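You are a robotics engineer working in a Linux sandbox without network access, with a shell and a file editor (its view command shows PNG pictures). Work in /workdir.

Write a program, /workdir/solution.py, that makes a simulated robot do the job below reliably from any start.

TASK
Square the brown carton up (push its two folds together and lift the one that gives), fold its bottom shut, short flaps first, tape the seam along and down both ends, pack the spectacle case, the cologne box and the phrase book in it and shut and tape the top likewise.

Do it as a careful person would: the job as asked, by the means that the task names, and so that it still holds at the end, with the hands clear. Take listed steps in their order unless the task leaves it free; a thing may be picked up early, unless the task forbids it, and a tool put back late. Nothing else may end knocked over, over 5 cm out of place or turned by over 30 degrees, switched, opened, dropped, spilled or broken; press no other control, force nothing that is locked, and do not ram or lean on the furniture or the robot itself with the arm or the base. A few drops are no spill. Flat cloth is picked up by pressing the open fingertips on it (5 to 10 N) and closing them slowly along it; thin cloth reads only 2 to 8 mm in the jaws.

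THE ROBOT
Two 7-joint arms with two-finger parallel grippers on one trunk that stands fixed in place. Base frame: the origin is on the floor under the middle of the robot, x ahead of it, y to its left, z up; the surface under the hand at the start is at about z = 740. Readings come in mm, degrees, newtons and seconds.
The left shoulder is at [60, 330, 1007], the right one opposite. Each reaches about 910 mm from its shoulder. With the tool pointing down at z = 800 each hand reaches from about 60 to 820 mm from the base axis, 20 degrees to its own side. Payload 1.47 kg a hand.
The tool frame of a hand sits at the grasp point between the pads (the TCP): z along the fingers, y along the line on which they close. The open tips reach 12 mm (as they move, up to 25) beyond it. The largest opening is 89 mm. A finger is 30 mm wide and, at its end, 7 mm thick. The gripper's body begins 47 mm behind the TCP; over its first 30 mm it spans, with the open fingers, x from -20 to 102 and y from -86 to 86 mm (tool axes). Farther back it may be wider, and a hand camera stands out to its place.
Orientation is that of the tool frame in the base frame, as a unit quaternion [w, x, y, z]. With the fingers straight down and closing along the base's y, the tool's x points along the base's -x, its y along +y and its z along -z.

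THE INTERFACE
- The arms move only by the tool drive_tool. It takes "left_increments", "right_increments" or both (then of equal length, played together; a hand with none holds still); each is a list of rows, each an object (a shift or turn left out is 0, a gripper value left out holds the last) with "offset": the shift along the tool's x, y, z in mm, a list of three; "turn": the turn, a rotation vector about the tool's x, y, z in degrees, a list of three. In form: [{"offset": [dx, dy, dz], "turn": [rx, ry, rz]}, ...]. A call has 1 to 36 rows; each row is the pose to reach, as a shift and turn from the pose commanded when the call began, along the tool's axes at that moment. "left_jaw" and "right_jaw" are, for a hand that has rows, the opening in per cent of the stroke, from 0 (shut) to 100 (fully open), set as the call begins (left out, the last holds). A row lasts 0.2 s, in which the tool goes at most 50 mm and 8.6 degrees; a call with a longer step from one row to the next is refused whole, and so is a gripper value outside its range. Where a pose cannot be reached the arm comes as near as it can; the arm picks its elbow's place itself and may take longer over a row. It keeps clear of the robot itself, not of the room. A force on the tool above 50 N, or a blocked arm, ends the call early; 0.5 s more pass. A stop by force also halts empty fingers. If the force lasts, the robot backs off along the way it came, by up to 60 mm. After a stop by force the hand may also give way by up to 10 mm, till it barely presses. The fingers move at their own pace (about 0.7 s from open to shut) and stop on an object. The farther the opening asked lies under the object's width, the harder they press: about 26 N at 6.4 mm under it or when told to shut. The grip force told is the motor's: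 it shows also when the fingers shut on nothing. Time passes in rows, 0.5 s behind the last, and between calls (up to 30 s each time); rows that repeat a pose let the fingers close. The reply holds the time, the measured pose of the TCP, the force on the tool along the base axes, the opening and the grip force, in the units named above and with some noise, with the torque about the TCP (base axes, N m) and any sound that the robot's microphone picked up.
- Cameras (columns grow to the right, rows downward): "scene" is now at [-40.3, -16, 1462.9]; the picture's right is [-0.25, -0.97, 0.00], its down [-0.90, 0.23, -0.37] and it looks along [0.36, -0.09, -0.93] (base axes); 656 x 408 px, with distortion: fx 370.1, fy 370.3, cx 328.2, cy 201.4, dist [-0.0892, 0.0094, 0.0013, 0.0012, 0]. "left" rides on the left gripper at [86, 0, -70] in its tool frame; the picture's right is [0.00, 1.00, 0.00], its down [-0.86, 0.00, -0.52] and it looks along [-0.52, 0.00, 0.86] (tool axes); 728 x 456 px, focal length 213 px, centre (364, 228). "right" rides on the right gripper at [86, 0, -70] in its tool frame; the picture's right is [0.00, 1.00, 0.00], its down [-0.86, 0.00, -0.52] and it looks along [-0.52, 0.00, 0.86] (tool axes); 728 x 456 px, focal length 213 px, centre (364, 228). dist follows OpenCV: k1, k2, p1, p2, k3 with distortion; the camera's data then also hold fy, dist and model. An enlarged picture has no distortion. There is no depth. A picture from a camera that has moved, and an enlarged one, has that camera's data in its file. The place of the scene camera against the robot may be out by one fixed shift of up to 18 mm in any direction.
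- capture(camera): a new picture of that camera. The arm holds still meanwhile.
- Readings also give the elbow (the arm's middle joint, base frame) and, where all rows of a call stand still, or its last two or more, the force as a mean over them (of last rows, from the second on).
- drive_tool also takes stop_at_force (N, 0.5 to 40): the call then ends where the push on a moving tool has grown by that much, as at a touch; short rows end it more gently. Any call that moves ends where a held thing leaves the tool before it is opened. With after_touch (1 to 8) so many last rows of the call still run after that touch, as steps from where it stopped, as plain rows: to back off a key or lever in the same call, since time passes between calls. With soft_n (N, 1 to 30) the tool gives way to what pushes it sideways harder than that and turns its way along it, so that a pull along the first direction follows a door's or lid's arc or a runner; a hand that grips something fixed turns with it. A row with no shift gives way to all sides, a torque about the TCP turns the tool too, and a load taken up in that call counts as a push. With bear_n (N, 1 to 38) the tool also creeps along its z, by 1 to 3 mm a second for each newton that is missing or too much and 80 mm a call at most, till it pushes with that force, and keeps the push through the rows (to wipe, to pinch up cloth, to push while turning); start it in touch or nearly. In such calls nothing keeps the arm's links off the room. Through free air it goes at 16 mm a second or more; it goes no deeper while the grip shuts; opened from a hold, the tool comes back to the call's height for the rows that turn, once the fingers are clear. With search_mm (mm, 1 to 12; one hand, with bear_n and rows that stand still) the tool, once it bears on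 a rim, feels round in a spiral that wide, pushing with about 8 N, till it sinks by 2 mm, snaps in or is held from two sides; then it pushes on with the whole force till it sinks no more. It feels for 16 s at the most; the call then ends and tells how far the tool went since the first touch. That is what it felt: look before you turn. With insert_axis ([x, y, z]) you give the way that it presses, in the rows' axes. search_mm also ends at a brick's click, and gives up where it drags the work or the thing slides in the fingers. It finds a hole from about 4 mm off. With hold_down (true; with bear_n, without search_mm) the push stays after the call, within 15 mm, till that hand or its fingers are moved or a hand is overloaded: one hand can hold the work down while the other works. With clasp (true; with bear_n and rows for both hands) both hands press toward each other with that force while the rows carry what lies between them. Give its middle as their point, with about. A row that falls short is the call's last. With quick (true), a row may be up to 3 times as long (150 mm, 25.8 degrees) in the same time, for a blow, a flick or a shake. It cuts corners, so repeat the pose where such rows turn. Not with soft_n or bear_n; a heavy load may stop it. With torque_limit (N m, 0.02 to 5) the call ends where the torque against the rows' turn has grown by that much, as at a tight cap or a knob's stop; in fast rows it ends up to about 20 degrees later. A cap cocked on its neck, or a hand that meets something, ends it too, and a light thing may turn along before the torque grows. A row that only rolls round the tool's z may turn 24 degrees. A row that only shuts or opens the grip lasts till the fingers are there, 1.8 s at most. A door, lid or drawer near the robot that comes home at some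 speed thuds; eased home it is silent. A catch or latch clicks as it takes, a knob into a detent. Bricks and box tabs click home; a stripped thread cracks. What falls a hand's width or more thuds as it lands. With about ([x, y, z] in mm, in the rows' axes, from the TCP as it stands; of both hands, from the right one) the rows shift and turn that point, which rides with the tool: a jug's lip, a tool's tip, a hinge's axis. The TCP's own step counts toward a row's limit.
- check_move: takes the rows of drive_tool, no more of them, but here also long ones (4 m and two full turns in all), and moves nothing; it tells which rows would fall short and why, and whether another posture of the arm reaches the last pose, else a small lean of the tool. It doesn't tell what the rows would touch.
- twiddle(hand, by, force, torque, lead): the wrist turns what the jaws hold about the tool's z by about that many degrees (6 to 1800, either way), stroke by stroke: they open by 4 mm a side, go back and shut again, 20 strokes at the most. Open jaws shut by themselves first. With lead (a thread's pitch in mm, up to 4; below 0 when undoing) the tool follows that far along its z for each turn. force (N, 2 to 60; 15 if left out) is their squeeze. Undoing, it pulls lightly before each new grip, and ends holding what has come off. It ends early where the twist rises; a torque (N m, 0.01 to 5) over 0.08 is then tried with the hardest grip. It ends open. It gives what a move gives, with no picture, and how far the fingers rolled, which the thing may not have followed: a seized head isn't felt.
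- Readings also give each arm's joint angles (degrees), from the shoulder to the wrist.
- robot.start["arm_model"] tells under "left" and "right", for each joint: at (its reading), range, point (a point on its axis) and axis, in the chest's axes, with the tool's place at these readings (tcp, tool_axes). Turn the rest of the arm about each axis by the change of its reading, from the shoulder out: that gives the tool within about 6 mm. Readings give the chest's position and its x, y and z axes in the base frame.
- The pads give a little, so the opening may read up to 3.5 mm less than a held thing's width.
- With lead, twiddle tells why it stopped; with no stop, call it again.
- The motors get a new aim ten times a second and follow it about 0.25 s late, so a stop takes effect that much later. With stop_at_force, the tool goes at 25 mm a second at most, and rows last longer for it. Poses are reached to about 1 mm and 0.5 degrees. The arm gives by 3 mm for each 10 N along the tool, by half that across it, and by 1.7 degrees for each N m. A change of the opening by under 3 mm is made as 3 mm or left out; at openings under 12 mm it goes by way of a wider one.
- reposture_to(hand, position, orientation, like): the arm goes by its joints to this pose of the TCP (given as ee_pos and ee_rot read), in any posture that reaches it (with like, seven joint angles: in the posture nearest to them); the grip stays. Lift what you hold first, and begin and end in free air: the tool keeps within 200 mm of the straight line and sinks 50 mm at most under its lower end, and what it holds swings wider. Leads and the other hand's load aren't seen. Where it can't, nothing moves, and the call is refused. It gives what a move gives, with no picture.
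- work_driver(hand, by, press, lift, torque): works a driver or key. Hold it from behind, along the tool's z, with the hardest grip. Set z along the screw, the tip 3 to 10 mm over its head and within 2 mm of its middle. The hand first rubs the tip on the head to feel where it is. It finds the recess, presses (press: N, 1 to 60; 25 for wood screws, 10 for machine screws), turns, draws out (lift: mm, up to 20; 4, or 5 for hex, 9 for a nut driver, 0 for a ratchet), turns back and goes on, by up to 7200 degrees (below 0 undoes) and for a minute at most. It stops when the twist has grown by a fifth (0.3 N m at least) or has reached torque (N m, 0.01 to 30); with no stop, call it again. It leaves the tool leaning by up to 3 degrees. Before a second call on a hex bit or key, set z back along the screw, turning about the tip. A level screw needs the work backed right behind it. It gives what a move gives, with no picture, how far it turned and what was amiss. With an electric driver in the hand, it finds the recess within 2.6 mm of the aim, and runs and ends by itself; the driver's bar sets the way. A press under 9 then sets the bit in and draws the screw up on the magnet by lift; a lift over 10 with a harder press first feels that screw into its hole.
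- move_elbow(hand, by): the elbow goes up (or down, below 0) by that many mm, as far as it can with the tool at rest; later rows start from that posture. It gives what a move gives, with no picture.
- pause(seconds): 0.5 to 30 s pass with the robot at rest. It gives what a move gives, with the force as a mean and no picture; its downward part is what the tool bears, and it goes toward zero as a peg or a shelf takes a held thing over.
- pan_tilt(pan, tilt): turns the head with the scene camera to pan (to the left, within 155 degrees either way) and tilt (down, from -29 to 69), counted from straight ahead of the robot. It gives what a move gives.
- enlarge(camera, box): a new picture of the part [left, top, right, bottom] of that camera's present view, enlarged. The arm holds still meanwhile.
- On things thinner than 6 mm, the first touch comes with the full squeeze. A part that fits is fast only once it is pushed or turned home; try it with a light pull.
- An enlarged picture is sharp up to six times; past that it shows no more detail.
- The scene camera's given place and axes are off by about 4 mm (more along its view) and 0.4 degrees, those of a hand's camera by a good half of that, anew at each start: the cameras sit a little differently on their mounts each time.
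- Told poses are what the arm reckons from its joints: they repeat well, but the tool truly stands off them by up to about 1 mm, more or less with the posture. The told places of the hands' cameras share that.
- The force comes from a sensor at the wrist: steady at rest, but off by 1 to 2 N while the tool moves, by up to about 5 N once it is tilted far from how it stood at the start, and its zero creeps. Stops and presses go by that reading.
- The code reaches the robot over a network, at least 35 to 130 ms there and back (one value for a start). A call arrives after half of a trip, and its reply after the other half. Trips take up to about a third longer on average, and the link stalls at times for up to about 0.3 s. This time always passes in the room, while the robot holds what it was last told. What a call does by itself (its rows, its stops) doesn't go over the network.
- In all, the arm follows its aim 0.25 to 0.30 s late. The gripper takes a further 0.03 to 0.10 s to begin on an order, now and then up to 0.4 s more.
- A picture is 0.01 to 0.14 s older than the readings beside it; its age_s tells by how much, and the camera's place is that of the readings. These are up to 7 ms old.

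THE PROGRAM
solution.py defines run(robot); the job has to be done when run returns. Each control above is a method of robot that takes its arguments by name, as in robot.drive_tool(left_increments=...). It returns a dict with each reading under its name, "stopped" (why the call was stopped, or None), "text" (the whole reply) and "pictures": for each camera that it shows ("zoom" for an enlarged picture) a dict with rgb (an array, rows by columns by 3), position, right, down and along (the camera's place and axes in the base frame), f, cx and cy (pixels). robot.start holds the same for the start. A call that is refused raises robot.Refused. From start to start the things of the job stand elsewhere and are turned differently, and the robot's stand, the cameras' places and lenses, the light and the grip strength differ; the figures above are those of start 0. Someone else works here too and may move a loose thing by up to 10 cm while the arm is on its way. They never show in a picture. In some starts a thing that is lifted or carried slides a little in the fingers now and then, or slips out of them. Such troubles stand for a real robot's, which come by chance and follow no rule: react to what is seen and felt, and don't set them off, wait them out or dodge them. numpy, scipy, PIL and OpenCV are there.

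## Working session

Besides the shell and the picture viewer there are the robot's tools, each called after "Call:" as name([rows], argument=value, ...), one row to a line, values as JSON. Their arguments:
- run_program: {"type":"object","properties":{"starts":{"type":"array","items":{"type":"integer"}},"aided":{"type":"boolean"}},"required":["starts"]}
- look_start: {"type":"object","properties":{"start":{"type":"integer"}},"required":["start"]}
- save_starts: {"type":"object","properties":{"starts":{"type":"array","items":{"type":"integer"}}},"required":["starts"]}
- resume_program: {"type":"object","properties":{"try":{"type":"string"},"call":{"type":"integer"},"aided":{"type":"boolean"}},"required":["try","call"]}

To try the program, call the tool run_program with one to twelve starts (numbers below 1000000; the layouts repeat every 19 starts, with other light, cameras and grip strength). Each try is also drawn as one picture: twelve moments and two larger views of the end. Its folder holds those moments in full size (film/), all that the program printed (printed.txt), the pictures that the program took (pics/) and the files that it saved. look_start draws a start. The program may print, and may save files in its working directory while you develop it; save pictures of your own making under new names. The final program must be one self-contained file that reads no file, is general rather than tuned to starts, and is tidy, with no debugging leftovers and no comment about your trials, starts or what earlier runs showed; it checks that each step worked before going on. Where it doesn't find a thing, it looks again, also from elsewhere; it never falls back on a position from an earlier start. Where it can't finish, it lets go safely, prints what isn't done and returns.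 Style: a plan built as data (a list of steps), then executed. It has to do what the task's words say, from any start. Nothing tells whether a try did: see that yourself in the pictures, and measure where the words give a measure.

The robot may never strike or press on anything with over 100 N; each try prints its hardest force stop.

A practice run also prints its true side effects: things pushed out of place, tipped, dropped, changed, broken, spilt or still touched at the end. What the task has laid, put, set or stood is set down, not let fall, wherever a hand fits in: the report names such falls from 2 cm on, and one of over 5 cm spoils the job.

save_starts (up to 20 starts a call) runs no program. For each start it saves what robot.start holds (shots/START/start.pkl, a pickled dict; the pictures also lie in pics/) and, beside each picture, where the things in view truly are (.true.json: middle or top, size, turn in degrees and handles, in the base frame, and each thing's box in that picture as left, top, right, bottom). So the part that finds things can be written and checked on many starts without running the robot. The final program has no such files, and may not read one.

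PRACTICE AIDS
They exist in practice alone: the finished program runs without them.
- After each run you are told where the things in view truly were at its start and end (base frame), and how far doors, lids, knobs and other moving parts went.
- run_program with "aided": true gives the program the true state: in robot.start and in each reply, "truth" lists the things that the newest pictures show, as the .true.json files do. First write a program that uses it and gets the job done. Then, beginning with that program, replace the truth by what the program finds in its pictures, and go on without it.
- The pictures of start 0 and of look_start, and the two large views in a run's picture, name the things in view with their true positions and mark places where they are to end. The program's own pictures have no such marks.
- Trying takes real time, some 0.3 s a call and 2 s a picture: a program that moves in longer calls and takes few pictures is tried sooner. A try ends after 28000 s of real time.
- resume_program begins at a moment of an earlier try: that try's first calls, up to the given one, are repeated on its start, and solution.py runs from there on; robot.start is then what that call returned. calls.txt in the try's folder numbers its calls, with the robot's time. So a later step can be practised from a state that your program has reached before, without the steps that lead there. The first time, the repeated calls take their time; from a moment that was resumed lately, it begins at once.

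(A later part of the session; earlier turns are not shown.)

```bash
cd /workdir; dev/m 75 s=138 n=60; echo; sed -n 1,140p runs/075_start153/log.txt | cut -c1-220
```

```text
##### 075_start138 step 15 rr|r|||r|rrrrrrr|r|rr|s rr|r|||r|rrrrrrr|r|rr|s
 [0] see spectacle case [l] at [456.3 160.8] 2.3 bend 0 misfit 0.09 moved 14 err [0.3 3.8] -4.7
 [4] inhand tape gun [5.3 1. 8.2] -8.5 misfit 0.03 true centre [ 34.1 -17.7 52.6]
 [9] inhand spectacle case [-8.1 -2. 11.3] -2.1 misfit 0.04 true centre [14.5 -0.2 26.8]
 [9] inhand spectacle case [-8.7 -2.2 10.4] -1.9 misfit 0.03 true centre [13. -1.1 26.6]
 [13] inhand tape gun [1.9 1.8 2.5] -5.9 misfit 0.04 true centre [ 33.4 -17.1 48.5]
 [13] 515 >> heard: thud
 [13] at put_back:1445 enter:1057 begin:506 reposture:485 check_load:392 call 515
 [13] Could not tape the top: the tape gun slipped out of the fingers.
 [13] see tape gun [s] at [ 285.9 -542.9] 83.2 bend 0 misfit 1.00 moved 267 err [-37.8 33.6] -32.8
 [13] see overturned tape gun [s] at [ 85.8 -568.8] 129.9 bend 0 misfit 1.00 moved 463
 [13] see tape gun [s] at [ 350.1 -590.9] 64.5 bend -0 misfit 1.00 moved 198 err [-13.1 14. ] 38.5
 [13] see overturned tape gun [s] at [ 438.7 -826. ] -50.1 bend 0 misfit 1.00 moved 257
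 [13] see tape gun [s] at [ 397.2 -729. ] 37.6 bend -0 misfit 0.08 moved 202 err [ -2.5 -64.5] 11.6
 [13] see overturned tape gun [s] at [ 322. -1053.6] -94.2 bend -0 misfit 0.09 moved 512
 [13] see tape gun [s] at [ 402.2 -612.1] 37.7 bend 0 misfit 1.00 moved 147 err [ 2.5 52.2] 11.7
 [13] see overturned tape gun [s] at [ 433.8 -876.8] -70.1 bend 0 misfit 1.00 moved 305
 [13] see tape gun [l] at [ 277.5 -854.6] -63.7 bend 5 misfit 0.04 moved 376 err [2.9 5.5] 0.3
 [13] see overturned tape gun [l] at [ 68.2 -462.1] 117.1 bend -7 misfit 0.05 moved 497 err [-332.3 -244.1] 115.1
 [13] see tape gun [r] at [ 305.9 -556.5] 60.5 bend 0 misfit 0.14 moved 245
 [13] see overturned tape gun [r] at [ 324.4 -829.9] -63.6 bend -0 misfit 0.03 moved 325 err [ -76.1 -611.9] -65.6
 [13] see overturned tape gun [r] at [ 402.9 -760. ] -40.0 bend 13 misfit 0.48 moved 105
 [13] at recover:1621 retrieve_gun:1606 lay_out:1575 take:1419 reach_for:1412 aim_at:1406 home_i
 [13] Could not tape the top: "overturned tape gun" is not where it was seen.
 [13] see tape gun [s] at [ 479.5 -512.3] 133.4 bend 5 misfit 1.00 moved 107 err [283.2 61.4] 17.4
 [13] see overturned tape gun [s] at [ 498.9 -834. ] -26.8 bend -0 misfit 1.00 moved 245
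 [13] see tape gun [s] at [ 824. -848.2] 136.2 bend 0 misfit 1.00 moved 375 err [ 634.3 -271.5] 20.2
 [13] see overturned tape gun [s] at [ 407.2 -915.3] -60.5 bend 0 misfit 1.00 moved 351
 [13] see tape gun [s] at [ 270.6 -863.5] -64.6 bend 0 misfit 0.03 moved 387 err [-1.9 -3.2] -0.6
 [13] see overturned tape gun [s] at [ 354.9 -834.1] -58.3 bend -6 misfit 0.07 moved 308
 [13] see tape gun [s] at [ 348.4 -660.4] 121.5 bend -0 misfit 1.00 moved 210 err [122.6 -96.3] 5.5
 [13] see overturned tape gun [s] at [ 373.8 -876.8] -70.1 bend 0 misfit 1.00 moved 332
 [13] see tape gun [l] at [ 275.9 -854.8] -64.1 bend -0 misfit 0.04 moved 377 err [2.2 5.4] -0.1
 [13] see overturned tape gun [l] at [ 381.7 -807.8] -48.4 bend 0 misfit 0.05 moved 271 err [ -18.8 -589.8] -50.4
 [13] see tape gun [r] at [ 309.1 -562. ] 55.7 bend -0 misfit 0.10 moved 241
 [13] see overturned tape gun [r] at [ 324.9 -829.4] -63.5 bend 1 misfit 0.03 moved 324 err [ -75.6 -611.4] -65.5
 [14] 607 >> heard: thud
 [14] at return_gun:1614 put_back:1445 enter:1058 move:404 play:362 check_load:392 call 607
 [14] Could not leave the tape gun in its place: the tape gun slipped out of the fingers.
 [14] see tape gun [s] at [ 319.8 -836.4] -38.8 bend 5 misfit 0.53 moved 333 err [-108.1 -45.6] -16.8
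 [14] see overturned tape gun [s] at [ 345.5 -519.9] 70.0 bend -0 misfit 0.04 moved 215

== 0 find the things call 0 t 0
   2 l q [ -4 -45 -25 122 -18  99 -26] fault 0.15
   6 r q [-16 -42 -20 122 -13  97 -33] fault 0.17
   see flat [s] at [ 390.3 -105.2] 0.3 bend 6 misfit 0.02 moved 138 err [-0.1  4.8] 0.3
   see tape gun [s] at [ 618.4 -475.9] 10.1 bend 0 misfit 0.02 moved 298
   see spectacle case [s] at [370.3 247.6] -1.0 bend 0 misfit 0.05 moved 484 err [ 0.3 12.6] 1.0
   see cologne box [s] at [594.5 154.3] -8.2 bend -0 misfit 0.02 moved 411 err [10.5 12.3] 1.8
   see phrase book [s] at [583.7 266.3] -21.6 bend -0 misfit 0.02 moved 514 err [ 4.7 14.3] 1.4
   12 l q [ 43  -7   3 107 -24  61  55] fault 0.13
   see spectacle case [l] at [367.5 248.9] -17.9 bend 0 misfit 1.00 moved 3 err [-2.5 13.9] -15.9
   see cologne box [l] at [587.1 146.7] -9.4 bend 0 misfit 0.02 moved 11 err [3.1 4.7] 0.6
   see phrase book [l] at [582.  255.9] -23.1 bend -0 misfit 0.02 moved 11 err [3.  3.9] -0.1
   17 l q [-16 -42 -20 122 -13  97 -33] fault 0.14
   see flat [s] at [ 387.1 -113. ] 0.4 bend 10 misfit 0.02 moved 8
   see tape gun [s] at [ 616.  -482.1] 10.8 bend 0 misfit 0.02 moved 7
   see spectacle case [s] at [367.5 239.8] -0.9 bend -0 misfit 0.05 moved 8 err [-2.5  4.8] 1.1
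   see cologne box [s] at [591.4 146.5] -8.6 bend 0 misfit 0.02 moved 8 err [7.4 4.5] 1.4
   see phrase book [s] at [580.8 258. ] -21.1 bend -0 misfit 0.02 moved 9 err [1.8 6. ] 1.9
   peek  wall ? ? B ? ? ? ? T ? ? ? ?
   room [195.1 330.2 660.1 140. ] [-2.8 -7.6  0. ]
== 1 square the carton up call 25 t 30
   26 l q [ 38 -16  -3 113  20  69 -59] fault 0.10
   27 r q [ -17  -14  -14  106   17  101 -120] fault 0.10
   see flat [lr] at [ 391.  -109.2] -0.0 bend 0 misfit 0.02 moved 5
   see flat [lr] at [ 391.8 -178.2] -0.1 bend 3 misfit 0.02 moved 3
   50 l q [ 44  -3  -1  94   0  89 132] fault 0.15
   51 r q [-23 -23   3 112   1  90  69] fault 0.15
   see flat [lr] at [ 389.9 -179.1] 0.1 bend 23 misfit 0.04 moved 2 err [-1.2 -0.1] 0.1
   73 l q [ 32 -24  -7 122  27  70 107] fault 0.04
   74 r q [-28 -10  -8 104  24 105  55] fault 0.05
   see flat [lr] at [ 359.9 -113.4] -89.9 bend -25 misfit 0.22 moved 33
   see tube [lr] at [ 389.1 -127.6] 0.4 bend 0 misfit 0.04 moved 2
   peek  wall 75 75 B 0 0 0 0 T 0 0 0 0 [391, -111, 742] -90 0
== 2 stand it bottom up call 80 t 141
   82 l q [ 94 -64 -42 149 -72  38 -14] fault 0.39
   83 r q [  25  -65  -52  136    5   67 -124] like [  54 -102  -49  134  -35   78  -88] fault 0.97
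   see tube [lr] at [ 388.4 -128.7] 0.4 bend 3 misfit 0.03 moved 1 err [-2.6  0.3] 0.4
   95 >> right hand out of reach, approached as far as the arm can: row 2 (row 2: the arm would meet the robot's body; short by 13.0 mm and 0.0 degrees)
   at ['roll:1247', 'carry_carton:1146', 'move:404', 'play:369'] call 97
Could not stand it bottom up: a pose is out of reach.
   99 l q [ 26 -60 -35 119 -32 111  -6] fault 0.15
   103 r q [-28 -40 -13 123  -8  95 -40] fault 0.13
   see tube [s] at [ 393.1 -143.1] 0.8 bend 8 misfit 0.02 moved 78
   see tape gun [s] at [ 615.8 -484.5] 10.1 bend -0 misfit 0.02 moved 2
   see spectacle case [s] at [367.4 239.9] -1.0 bend 0 misfit 0.05 moved 0 err [-2.6  4.9] 1.0
   see cologne box [s] at [591.6 146.6] -8.3 bend -0 misfit 0.02 moved 0 err [7.6 4.6] 1.7
   see phrase book [s] at [580.9 258.7] -21.6 bend -0 misfit 0.02 moved 1 err [1.9 6.7] 1.4
   109 l q [ 25 -23  -1 121  30  69 108] fault 0.15
   110 r q [-29  -9  -7 103  24 105  55] fault 0.10
   see tube [lr] at [ 391.2 -136.6] 0.4 bend 8 misfit 0.03 moved 7 err [-2.3  1.4] 0.4
   see upended [lr] at [387.4 -94.3] 90.7 bend -11 misfit 0.22 moved 49 err [-6.1 43.7] 90.7
   117 l q [102 -65 -45 147 -79  43  -9] fault 0.36
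   118 r q [  26  -65  -52  136    4   66 -124] like [ 52 -98 -50 134 -32  76 -91] fault 0.72
   see tube [lr] at [ 390.6 -137.2] 0.9 bend 8 misfit 0.03 moved 6 err [-2.9  0.8] 0.9
   136 l q [ 61 -19 -21 118  19  60 123] fault 0.21
   137 r q [-16 -13 -19 105  22 105  57] fault 0.20
   see tube [lr] at [ 362.1 -236.5] -20.5 bend 8 misfit 0.25 moved 19 err [-20.9  -5.5] -19.5
   see upended [lr] at [ 381.3 -229.5] -1.3 bend 7 misfit 0.04 moved 1 err [-1.7  1.5] -0.3
   peek  wall 89 89 B 0 0 0 0 T 0 0 ? 0 [311, -230, 859] -91 90
== 3 fold the bottom shut call 143 t 268
   145 l q [ 58 -10 -16 105  10  74 128] fault 0.04
   146 r q [-18 -19 -10 109  11  97  64] fault 0.03
   see upended [lr] at [ 380.7 -229.8] -1.4 bend 9 misfit 0.05 moved 1 err [-2.3  1.2] -0.4
   169 l q [ 56 -17 -18 116  22  62 119] fault 0.03
   170 r q [-19 -14 -17 107  22 104  58] fault 0.02
   see upended [lr] at [ 382.4 -226.6] -3.7 bend 14 misfit 0.22 moved 4 err [-1.1  3.4] -0.7
   see bottom folded [lr] at [ 382.4 -227.3] -3.4 bend 4 misfit 0.04 moved 3 err [-1.1  2.7] -0.4
   peek  wall 87 87 B 94 95 52 53 T 0 0 0 ? [312, -223, 859] -93 90
== 4 tape the bottom call 176 t 341
   178 l q [-22 -41 -16 122 -11  96 -36] fault 0.17
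   182 r q [-37 -42   0 141  40  54 -64] fault 0.72
   see tape gun [r] at [ 614.4 -470.5] 10.5 bend 1 misfit 0.02 moved 14 err [ 2.1 -0.9] 0.5
   inhand tape gun [ 2.1  1.4 -3.1] 0.0 misfit 0.03 true centre [ 35.6 -17.5  39.8]
   195 r q [-21 -21   0  97   0 104 -18] fault 0.13
   196 l q [ 46 -51  11 158  -2  14  13] fault 0.20
   see bottom folded [lr] at [ 386.  -230.4] -2.9 bend 3 misfit 0.04 moved 5 err [ 2.5 -0.4] 0.1
   inhand tape gun [ 2.   1.5 -2.8] -2.2 misfit 0.04 true centre [ 35.6 -16.8  41.2]
lift 1
   234 >> heard: rip, rip, rip, rip, rip, rip
   heard rr|r|||r|rrrrrrr|r|rr|s
   252 r q [-47 -41   5 127  41  68 -61] fault 0.69
   inhand tape gun [6.8 1.9 1.1] -4.9 misfit 0.03 true centre [ 37.1 -16.4  46.6]
seated at 0.001733439650024593
   263 l q [ 39 -14  -5 114  28  65 113] fault 0.14
   264 r q [-46 -14   5 107  26 106  54] fault 0.14
   see bottom taped [lr] at [ 382.1 -230.4] -3.1 bend 7 misfit 0.04 moved 4 err [-0.9  2.1] -0.1
   tape left [106 106 106 106 106 106 106 103 103]
   tape right [106 106 106 106 107 106 100  81  68]
   peek  wall 87 87 B 94 95 90 90 T 0 0 ? 1 [311, -226, 859] -93 90
== 5 leave the tape gun in its place call 270 t 496
   peek  wall 87 87 B 94 95 90 90 T 0 0 ? 1 [311, -226, 859] -93 90
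== 6 lay it on its side call 271 t 496
   273 l q [105 -58 -48 143 -77  37 -10] fault 0.30
   274 r q [  18  -66  -49  139    6   66 -124] like [ 41 -94 -50 138 -25  72 -94] fault 0.57
   see bottom taped [lr] at [ 381.8 -231.8] -3.0 bend 8 misfit 0.03 moved 1 err [-1.2  0.7] -0.0
   293 l q [ 61 -19 -21 118  19  60 123] fault 0.20
   294 r q [-14 -13 -21 105  21 104  58] fault 0.23
   see bottom taped [lr] at [ 347.8 -226.1] 0.6 bend 2 misfit 0.11 moved 33 err [-34.7  -3.6] -0.4
   see on its side [lr] at [ 378.  -220.5] 0.7 bend 4 misfit 0.03 moved 2 err [-4.5  2. ] -0.3
   peek  wall 87 87 B ? ? 90 90 T 0 0 0 1 [383, -219, 885] -89 180
== 7 stand it top up call 300 t 550
   302 l q [114 -66 -46 144 -85  52  -1] fault 0.37
   303 r q [  22  -65  -51  137    6   68 -126] like [ 43 -92 -52 136 -23  73 -98] fault 0.83
   see on its side [lr] at [ 379.8 -222. ] 0.8 bend 10 misfit 0.03 moved 2 err [-2.7  0.5] -0.2
   322 l q [ 59 -21 -21 119  19  61 122] fault 0.20
   323 r q [-13 -13 -22 106  21 104  58] fault 0.23
   see on its side [lr] at [ 415.5 -199.3] -2.0 bend 4 misfit 0.12 moved 36 err [32.5  1.7] -1.0
   see open [lr] at [ 382.2 -200.1] -0.9 bend 2 misfit 0.04 moved 2 err [-0.8  0.9] 0.1
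   peek  wall 87 87 B 92 92 90 ? T 0 0 0 1 [455, -199, 790] -91 90
== 8 spread the top flaps call 329 t 606
   331 l q [ 61 -27 -18 126  20  56 -54] fault 0.11
   332 r q [ -10   -5  -24   98   27  104 -121] fault 0.11
   see open [lr] at [ 384.2 -199.1] -0.2 bend 5 misfit 0.06 moved 2 err [1.2 1.9] 0.8
   345 l q [ 48 -19 -12 118  24  63 118] fault 0.12
   346 r q [-21 -12 -15 105  23 105  56] fault 0.12
   see open [lr] at [ 386.1 -200.7] -59.7 bend -2 misfit 0.12 moved 2 err [-3.9  2.3] -61.7
   see flared [lr] at [ 388.1 -202.2] 1.7 bend -1 misfit 0.03 moved 5 err [-1.9  0.8] -0.3
   peek  wall 87 87 B 92 92 ? 90 T 0 0 -43 -42 [462, -197, 790] -88 90
== 9 pack the spectacle case call 352 t 648
pack fault 0.10272963901257225
   354 l q [-27 -39 -13 122  -8  96 -39] fault 0.17
   358 r q [-19 -38  -4 123  -2  95 -22] fault 0.10
   see spectacle case [r] at [377.8 233.9] -1.8 bend 0 misfit 0.06 moved 12 err [ 7.8 -1.1] 0.2
   inhand spectacle case [-5.3  1.8  8.9] -2.4 misfit 0.04 true centre [14.4  0.2 27. ]
   369 >> heard: thud
   369 >> stopped in row 11 (right hand): the held thing left the tool; the commanded pose is now the measured one
   at ['pack:1553', 'move:404', 'play:362', 'check_load:392'] call 369
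Could not pack the spectacle case: the spectacle case slipped out of the fingers.
   371 r q [-33 -39 -10 123  -6  95 -42] fault 0.04
   see flared [s] at [ 390.9 -211.1] 2.0 bend -0 misfit 0.04 moved 9
   see tape gun [s] at [ 619.1 -493.4] 11.0 bend 0 misfit 0.02 moved 23
   see spectacle case [s] at [368.  197.9] -8.0 bend 0 misfit 0.06 moved 37 err [-3.   3.9] 3.0
   see cologne box [s] at [591.7 146.6] -8.1 bend -0 misfit 0.02 moved 0 err [7.7 4.6] 1.9
   see phrase book [s] at [580.7 258. ] -21.1 bend 0 misfit 0.02 moved 1 err [1.7 6. ] 1.9
area 0.0
pack fault 0.03915708674295382
   380 r q [-21 -38  -2 123  -1  95 -16] fault 0.04
   see spectacle case [r] at [379.8 191.6] -12.1 bend -0 misfit 0.06 moved 13 err [ 8.8 -2.4] -1.1
   inhand spectacle case [-6.5  1.4  9.4] -1.8 misfit 0.04 true centre [13.8 -0.2 26.8]
   see flared [r] at [ 388.2 -205.6] 2.3 bend -7 misfit 0.05 moved 6 err [-1.8 -2.6] 0.3
```

```bash
cd /workdir; cat src/1_geom.py src/2_arms.py
```

```text
"""Squares up a flat carton, shuts and tapes its bottom, packs it, shuts and tapes its top.

Lengths are in mm, angles in degrees, forces in N. A thing's frame has its origin on the
table and z up; the carton's y runs along its seam to the robot's left.
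"""
import math
import re
from contextlib import suppress
from dataclasses import dataclass
from functools import partial
from itertools import product
from operator import itemgetter
from typing import Callable, NamedTuple

import cv2
import numpy as np
from scipy.optimize import minimize
from scipy.spatial.transform import Rotation

X, Y, Z = np.eye(3)
SIDE = {'left': 1, 'right': -1}
OTHER = {'left': 'right', 'right': 'left'}
TABLE = 740.0


class Trouble(Exception):
    """A step did not work out."""


class Hindered(Trouble):
    """A move ended before its goal."""


def require(condition, complaint):
    if not condition:
        raise Trouble(complaint)


# ------------------------------------------------------------------ geometry

def vec(*values):
    return np.array(values, float)


def unit(v):
    return v / np.linalg.norm(v)


def cos_sin(angle):
    return math.cos(math.radians(angle)), math.sin(math.radians(angle))


def turn(axis, angle):
    return Rotation.from_rotvec(axis * angle, degrees=True).as_matrix()


def turn_between(a, b):
    """Rotation vector from orientation a to b, in a's axes."""
    return Rotation.from_matrix(a.T @ b).as_rotvec(degrees=True)


def running_turns(start, orientations):
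    """Rotation vectors from a start to one orientation after another; they run on past half a turn."""
    turns = [np.zeros(3)]
    for R in orientations:
        short = turn_between(start, R)
        long = short * (1 - 360 / max(np.linalg.norm(short), 1e-9))
        turns.append(min(short, long, key=lambda option: np.linalg.norm(option - turns[-1])))
    return turns[1:]


def axes(z, x):
    """Orientation with this z axis and its x axis as near to x as it can be."""
    z = unit(z)
    x = unit(x - z * (x @ z))
    return np.column_stack([x, np.cross(z, x), z])


def sweep(first, last, step):
    return np.linspace(first, last, max(2, math.ceil(abs(last - first) / step) + 1))


class Pose(NamedTuple):
    p: np.ndarray
    R: np.ndarray

    def __matmul__(self, other):
        return Pose(self.p + self.R @ other.p, self.R @ other.R)

    def inverse(self):
        return Pose(-self.R.T @ self.p, self.R.T)

    def place(self, points):
        return self.p + points @ self.R.T

    def moved(self, offset):
        return Pose(self.p + offset, self.R)

    def at_height(self, z):
        return Pose(vec(self.p[0], self.p[1], z), self.R)

    def toward(self, other, part):
        rotation = Rotation.from_rotvec(part * turn_between(self.R, other.R), degrees=True)
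        return Pose(self.p + part * (other.p - self.p), self.R @ rotation.as_matrix())

    def gap(self, other):
        """Distance and angle to another pose."""
        return np.linalg.norm(other.p - self.p), np.linalg.norm(turn_between(self.R, other.R))

    @property
    def yaw(self):
        return math.degrees(math.atan2(self.R[1, 0], self.R[0, 0]))


def turned(axis, angle):
    return Pose(np.zeros(3), turn(axis, angle))


STILL = turned(Z, 0)


def on_table(x, y, yaw=0.0):
    return Pose(vec(x, y, TABLE), turn(Z, yaw))


def block(x, y, z):
    """The corners of a box with these ranges."""
    return np.array(list(product(x, y, z)), float)


def clearance(points, pose, corners):
    """How far the points stay off the box that encloses these corners in a frame; below zero inside it."""
    local = pose.inverse().place(points)
    return np.maximum(corners.min(0) - local, local - corners.max(0)).max(1).min()


def as_way(poses):
    return [poses] if isinstance(poses, Pose) else list(poses)


def in_turn(*moves):
    """Equally long ways from moves made one after another; a hand with no part in a move waits."""
    ways = {hand: [] for hand in moves[0]}
    for move in moves:
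        count = len(next(iter(move.values())))
        for hand, way in ways.items():
            way += move.get(hand) or [way[-1]] * count
    return ways


def fill_in(ways, step, twist):
    """Splits the legs of equally long lists of poses into rows that are played together."""
    rows = [[] for _ in ways]
    for i in range(1, len(ways[0])):
        gaps = [way[i - 1].gap(way[i]) for way in ways]
        count = max(1, math.ceil(max(max(d / step, a / twist) for d, a in gaps) - 1e-6))
        for row, way in zip(rows, ways):
            row += [way[i - 1].toward(way[i], (k + 1) / count) for k in range(count)]
    return rows


# ------------------------------------------------------------------ the arms

STROKE = 88.7
FINGER_HALF_WIDTH, FINGER_THICKNESS = 15.0, 7.0
WRIST_TO_TCP, EASY_REACH = 247.0, 625.0
TRAVEL_HEIGHT, MIDLINE, ELBOW_ROOM = TABLE + 390, -230.0, 220.0
TOLERABLE, HOPELESS = 1.5, 20.0    # as faults
MAST = np.linspace(vec(-90, 0, TABLE), vec(-60, 0, TABLE + 720), 12)
CAMERA = vec(90, 0, -80)
# An arm is reckoned as a chain of points from the shoulder over the TCP to the camera.
ELBOW, WRIST, GRIPPER, TCP = 4, 10, 12, 15
LINK_POINTS = np.array([np.interp(np.arange(17), [0, ELBOW, WRIST, 11, TCP, 16], knot) for knot in np.eye(6)]).T


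def tip_reach(opening):
    """How far the fingertips stand out beyond the TCP."""
    return float(np.interp(opening, [0, 20, 44.5, 55, 64, STROKE], [24.5, 25.2, 23.7, 22.3, 20.6, 12.3]))


def fingertips(point, R, opening, x=0.0, y=0.0):
    """Tool pose that has the spot (x, y) of the fingertips' plane at a point."""
    return Pose(point - R @ vec(x, y, tip_reach(opening)), R)


def hand_parts(opening):
    """Boxes round the gripper's body, its camera, its fingers and their knuckles."""
    half = opening / 2
    finger = [block((-17, 17), (half - 2, half + 14), (-22, tip_reach(opening) + 2)),
              block((-16, 16), (half, half + 45), (-55, -30))]
    return [block((-45, 31), (-56, 56), (-68, -46)), block((65, 110), (-20, 20), (-105, -60)),
            *[part * vec(1, side, 1) for side in (1, -1) for part in finger]]


def fault(margin, comfortable):
    """Nothing for a comfortable margin, one for no margin, and steeply more beyond."""
    return np.maximum(1 - margin / comfortable, 0) ** 4


class Postures(NamedTuple):
    """Postures in which an arm can begin a way."""
    faults: np.ndarray
    joints: np.ndarray
    links: np.ndarray    # by posture, moment and point of the chain


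class Arm:
    """Kinematics of one arm, to choose a posture that lasts through a whole way."""

    def __init__(self, start, hand):
        model, chest = start['arm_model'][hand], np.array(start['chest axes'])
        self.side = SIDE[hand]
        self.at, self.limits = np.array(model['at']), np.array(model['range'])
        self.points = start['chest position'] + np.array(model['point']) @ chest
        self.axes = np.array([unit(a) for a in np.array(model['axis']) @ chest])
        self.tool = Pose(start['chest position'] + np.array(model['tcp']) @ chest,
                         (np.array(model['tool_axes']) @ chest).T)
        self.seeds = np.random.default_rng(0).uniform(
            [-120, -50, -120, 70, -90, -20, -160], [120, 50, 120, 160, 90, 110, 160], (120, 7))

    def in_reach(self, pose):
        """The pose, drawn toward the shoulder as far as the arm's length asks."""
        out = pose.place(-WRIST_TO_TCP * Z) - self.points[1]
        reach = EASY_REACH + 50 * np.linalg.norm(np.cross(unit(out), pose.R[:, 2])) ** 2
        excess = np.linalg.norm(out[:2]) - math.sqrt(max(reach ** 2 - out[2] ** 2, 0))
        return pose.moved(-max(excess, 0) * unit(out * (X + Y)))

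    def forward(self, joints):
        """TCP, tool axes, joint points and joint axes for rows of joint angles."""
        R, t = np.tile(np.eye(3), (len(joints), 1, 1)), np.zeros((len(joints), 3))
        points, directions = [], []
        for point, axis, angle in zip(self.points, self.axes, np.radians(joints - self.at).T):
            points.append(R @ point + t)
            directions.append(R @ axis)
            R = R @ Rotation.from_rotvec(angle[:, None] * axis).as_matrix()
            t = points[-1] - R @ point
        return R @ self.tool.p + t, R @ self.tool.R, np.stack(points, 1), np.stack(directions, 1)

    def solve(self, joints, pose, rounds):
        """Least joint motion toward a pose; also gives what is still missing."""
        for _ in range(rounds):
            p, R, points, directions = self.forward(joints)
            error = np.hstack([pose.p - p, 300 * Rotation.from_matrix(pose.R @ R.swapaxes(1, 2)).as_rotvec()])
            jacobian = np.concatenate([np.cross(directions, p[:, None] - points), 300 * directions], 2)
            gram = jacobian.swapaxes(1, 2) @ jacobian + 100 * np.eye(6)
            change = np.degrees(jacobian @ np.linalg.solve(gram, error[..., None]))[..., 0]
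            change *= np.minimum(1, 20 / (np.abs(change).max(1, keepdims=True) + 1e-9))
            joints = np.clip(joints + change, *self.limits.T)
        return joints, np.linalg.norm(error, axis=1)

    def skeleton(self, joints):
        """The chain of points for rows of joint angles."""
        p, R, points, _ = self.forward(joints)
        knots = np.stack([*points.swapaxes(0, 1)[1:6:2], p - WRIST_TO_TCP * R[:, :, 2], p, p + R @ CAMERA], 1)
        return np.einsum('ij,njk->nik', LINK_POINTS, knots)

    @staticmethod
    def crowding(links, room):
        """How badly the links come near the furniture, the arm's own column and the mast."""
        arm = links[:, :, ELBOW:GRIPPER + 2]
        beside_column = links[:, :, WRIST] - links[:, :, 0]
        beside_column[..., 2] = np.maximum(beside_column[..., 2], 0)
        return (fault((arm[..., 2] - 50 - np.maximum(room.height(arm, 62), TABLE + 60)).min((1, 2)), 60)
                + fault(np.linalg.norm(beside_column, axis=2).min(1) - 140, 60)
                + fault(np.linalg.norm(arm[..., None, :] - MAST, axis=4).min((1, 2, 3)) - 95, 60))

    def postures(self, rows, present, room, settled):
        """Plays the rows from many postures, or from the present one alone, and keeps the best."""
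        first = present[None]
        if not settled:
            first, missing = self.solve(np.vstack([first, self.seeds]), rows[0], 40)
            first = first[missing <= max(2, missing.min())]
        joints, links, to_limit, short = first, [], [], []
        for pose in rows:
            joints, missing = self.solve(joints, pose, 4)
            links.append(self.skeleton(joints))
            to_limit.append(np.minimum(joints - self.limits[:, 0], self.limits[:, 1] - joints).min(1))
            short.append(missing)
        links = np.stack(links, 1)
        faults = (fault(np.min(to_limit, 0) - 4, 30) + np.max(short, 0) / 2 + self.crowding(links, room)
                  + (first[:, 2] / 200) ** 2 + np.abs(first - present).sum(1) / 2000)
        best = np.argsort(faults)[:30]
        return Postures(faults[best], first[best], links[best].astype(np.float32))


class Grip(NamedTuple):
    tool: Pose       # in the thing's frame
    hover: Pose      # from where the hand's camera looks for the thing
    width: float     # of the thing between the pads
    wide: float      # the opening on the way down
    tight: float     # the opening that is asked for to hold it
    firm: bool = True    # whether the thing keeps its pose between the pads


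@dataclass
class Load:
    hand: str
    name: str
    grip: Grip
    opening: float
    first_seen: Pose = None    # the thing in the tool's frame, before it was lifted
    slid: Pose = STILL         # what the tool has to make up for since then


class Hands:
    """Moves both hands through poses given in the base frame."""

    def __init__(self, robot):
        self.robot, self.reply = robot, robot.start
        self.arms = {hand: Arm(robot.start, hand) for hand in SIDE}
        self.aim = {hand: self.pose(hand) for hand in SIDE}
        self.zero = {hand: np.zeros(3) for hand in SIDE}
        self.load = None

    def call(self, name, **arguments):
        try:
            reply = getattr(self.robot, name)(**arguments)
        except self.robot.Refused as refusal:
            raise Trouble(f'{name} was refused: {refusal}') from refusal
        if 'left_ee_pos' in reply:
            self.reply = reply
        return reply

    def pose(self, hand):
        w, x, y, z = self.reply[hand + '_ee_rot']
        return Pose(np.array(self.reply[hand + '_ee_pos']), Rotation.from_quat([x, y, z, w]).as_matrix())

    def joints(self, hand):
        return np.array(self.reply[hand + '_joint angles'])

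    def opening(self, hand):
        return self.reply[hand + '_width']

    def force(self, hand):
        return np.array(self.reply[hand + '_contact_force']) - self.zero[hand]

    def wait(self, seconds):
        self.call('pause', seconds=seconds)

    def tare(self, *hands):
        self.wait(0.5)
        for hand in hands:
            self.zero[hand] = self.zero[hand] + self.force(hand)

    def increments(self, rows):
        def from_aim(aim, poses):
            return [{'offset': (aim.inverse() @ pose).p.tolist(), 'turn': rotation.tolist()}
                    for pose, rotation in zip(poses, running_turns(aim.R, [pose.R for pose in poses]))]

        return {hand + '_increments': from_aim(self.aim[hand], poses) for hand, poses in rows.items()}

    def play(self, rows, openings=None, **options):
        """Plays equally long lists of poses; tells whether a touch ended them."""
        count = len(next(iter(rows.values())))
        jaws = {hand + '_jaw': min(100.0, 100 * width / STROKE) for hand, width in (openings or {}).items()}
        for first in range(0, count, 36):
            increments = self.increments({hand: poses[first:first + 36] for hand, poses in rows.items()})
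            reply = self.call('drive_tool', **increments, **(jaws if first == 0 else {}), **options)
            stop = reply['stopped'] or ('a pose is out of reach' if 'out of reach' in reply['text'] else None)
            wanted = {hand: rows.get(hand, [self.aim[hand]] * count) for hand in SIDE}
            self.aim = {hand: self.pose(hand) if stop else wanted[hand][:first + 36][-1] for hand in SIDE}
            self.check_load()
            if stop and 'changed' in stop:
                return True
            if stop:
                # Open fingers that come off the flaps are reported like a lost load.
                where = re.search(r'stopped in row (\d+) .*the held thing left', reply['text'])
                if not where:
                    raise Hindered(stop)
                row = min(first + int(where[1]), count) - 1
                return self.move({hand: poses[row:] for hand, poses in wanted.items()}, 45, 8, **options)
        return False

    def grip(self, hand, name, grip):
        self.set_jaws({hand: grip.tight})
        self.load = Load(hand, name, grip, self.opening(hand))

    def let_go(self, opening):
        hand, self.load = self.load.hand, None
        self.set_jaws({hand: opening})

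    def holds(self, hand):
        return self.load is not None and self.load.hand == hand

    def slid(self, hand):
        return self.load.slid if self.holds(hand) else STILL

    def check_load(self):
        load = self.load
        if load and self.opening(load.hand) < load.opening - 3.5:
            self.load = None
            raise Trouble(f'the {load.name} slipped out of the fingers')

    def ease_off(self):
        """Gives way to whatever the hands bear on."""
        for _ in range(4):
            pushes = {hand: self.force(hand) for hand in SIDE if np.linalg.norm(self.force(hand)) > 9}
            if pushes:
                self.shift({hand: 8 * unit(push) for hand, push in pushes.items()}, 4)

    def move(self, ways, step=35, twist=7, openings=None, **options):
        """Takes each hand through its pose or list of poses."""
        ways = {hand: [self.aim[hand]] + as_way(way) for hand, way in ways.items()}
        return self.play(dict(zip(ways, fill_in(list(ways.values()), step, twist))), openings, **options)

    def feel_way(self, ways, step=15):
        """Moves slowly where nothing should be met."""
        require(not self.move(ways, step, stop_at_force=10), 'something is in the way')

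    def shift(self, offsets, step=35, **options):
        return self.move({hand: self.aim[hand].moved(offset) for hand, offset in offsets.items()}, step, **options)

    def set_jaws(self, openings):
        self.play({hand: [self.aim[hand]] for hand in openings}, openings)

    def press(self, directions, newtons, stiffness, reach=25):
        """Feeds each hand along its direction till it pushes with that force."""
        fed = dict.fromkeys(directions, 0.0)
        for _ in range(14):
            lack = {hand: newtons + self.force(hand) @ way for hand, way in directions.items()}
            if max(map(abs, lack.values())) < 0.7 + 0.1 * newtons:
                return
            feed = {hand: float(np.clip(lack[hand] / stiffness, -6, 6)) for hand in directions}
            fed = {hand: fed[hand] + feed[hand] for hand in directions}
            require(max(fed.values()) < reach, 'nothing pushes back where the carton should be')
            self.play({hand: [self.aim[hand].moved(feed[hand] * way * part) for part in (0.5, 1, 1, 1)]
                       for hand, way in directions.items()})
        raise Trouble('the push does not settle')

    def aloft(self, hand, pose):
        """The pose at a height where neither hand nor load can swing into anything, and that on its own side."""
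        over = pose.at_height(TRAVEL_HEIGHT + (80 if self.holds(hand) else 0))
        intrusion = max(0, ELBOW_ROOM - SIDE[hand] * (pose.p[1] - MIDLINE))
        return [self.arms[hand].in_reach(over.moved(aside * SIDE[hand] * Y)) for aside in (0, intrusion)]

    def withdraw(self, **options):
        """Takes both hands straight up and then apart; where the arms hinder each other, a little apart first."""
        for sidestep in (0, 40, 80):
            first = {hand: self.aim[hand].moved(sidestep * vec(0, side, 0.3)) for hand, side in SIDE.items()}
            ways = {hand: [pose] + self.aloft(hand, pose) for hand, pose in first.items()}
            ways = {hand: way for hand, way in ways.items() if self.aim[hand].gap(way[-1])[0] > 2}
            with suppress(Hindered):
                if not (ways and self.move(ways, 45, **options)):
                    return
            self.ease_off()
        raise Trouble('the hands cannot be withdrawn')

    def back_out(self):
        """Withdraws by feel, as it is not known what the hands are near."""
        self.ease_off()
        self.withdraw(stop_at_force=15)

    def rows_from_aloft(self, ways):
        ways = {hand: self.aloft(hand, way[0])[::-1] + way for hand, way in ways.items()}
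        return {hand: way[:1] + rows for (hand, way), rows in zip(ways.items(), fill_in(list(ways.values()), 60, 15))}

    def fault_of(self, hand, way, room):
        """How badly a way suits an arm that has the room to itself."""
        rows = self.rows_from_aloft({hand: way})[hand]
        return self.arms[hand].postures(rows, self.joints(hand), room, False).faults[0]

    def rank_postures(self, hand, rows, room, settled):
        """An arm's postures for rows that are played beside the other arm's, and their faults."""
        own, other = (self.arms[side].postures(rows.get(side, [self.aim[side]]), self.joints(side), room, fixed)
                      for side, fixed in ((hand, False), (OTHER[hand], OTHER[hand] in settled)))
        faults = own.faults.copy()
        for i, links in enumerate(own.links):
            gaps = np.linalg.norm(links[:, 2:, None] - other.links[:, :, None, 2:], axis=4)
            gaps[:, :, GRIPPER - 1:, GRIPPER - 1:] = np.inf
            faults[i] += np.min(fault(gaps.min((1, 2, 3)) - 95, 70) + other.faults - other.faults.min())
        return own.joints, faults

    def reposture(self, hand, pose, joints):
        """Tells whether the arm got to the pose, if not in that posture then in its present one."""
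        x, y, z, w = Rotation.from_matrix(pose.R).as_quat().tolist()
        try:
            reply = self.call('reposture_to', hand=hand, position=pose.p.tolist(), orientation=[w, x, y, z],
                              like=joints.tolist())
        except Trouble:
            if self.falling_short({hand: [pose]}):
                return False
            self.move({hand: pose}, 45)
            return True
        self.aim[hand] = self.pose(hand) if reply['stopped'] else pose
        self.check_load()
        require(not reply['stopped'], reply['stopped'])
        return True

    def falling_short(self, rows):
        """The hands that could not play their rows to the end."""
        picks = np.unique(np.linspace(0, len(next(iter(rows.values()))) - 1, 36).round().astype(int))
        reply = self.call('check_move', **self.increments({hand: [rows[hand][i] for i in picks] for hand in rows}))
        return [hand for hand in rows if f'{hand} hand would fall short' in reply['text']]

    def begin(self, ways, room):
        """Brings hands high over the first poses of their ways, in postures that last all along."""
        self.withdraw()
        rows, tried = self.rows_from_aloft(ways), {hand: [] for hand in ways}
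        unfit = list(ways)
        for _ in range(5):
            for hand in unfit.copy():
                joints, faults = self.rank_postures(hand, rows, room, SIDE.keys() - set(unfit))
                require(faults.min() < HOPELESS, f'the {hand} arm cannot get there')
                faults += sum(0.5 * (np.abs(joints - earlier).max(1) < 25) for earlier in tried[hand])
                tried[hand].append(joints[faults.argmin()])
                if self.reposture(hand, rows[hand][0], tried[hand][-1]):
                    unfit.remove(hand)
            unfit = unfit or self.falling_short(rows)
            if not unfit:
                self.move({hand: self.aloft(hand, way[0])[0] for hand, way in ways.items()}, 45)
                return
        raise Trouble(f'the {unfit[0]} arm has no posture for it')

    def outlines(self):
        """Convex bodies that enclose both arms."""
        bodies, cube = [], block(*[(-52, 52)] * 3)
        for hand, arm in self.arms.items():
            bodies += [self.pose(hand).place(part) for part in hand_parts(self.opening(hand))]
            bodies += [point + cube for point in arm.skeleton(self.joints(hand)[None])[0, :TCP - 1]]
        return bodies
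```

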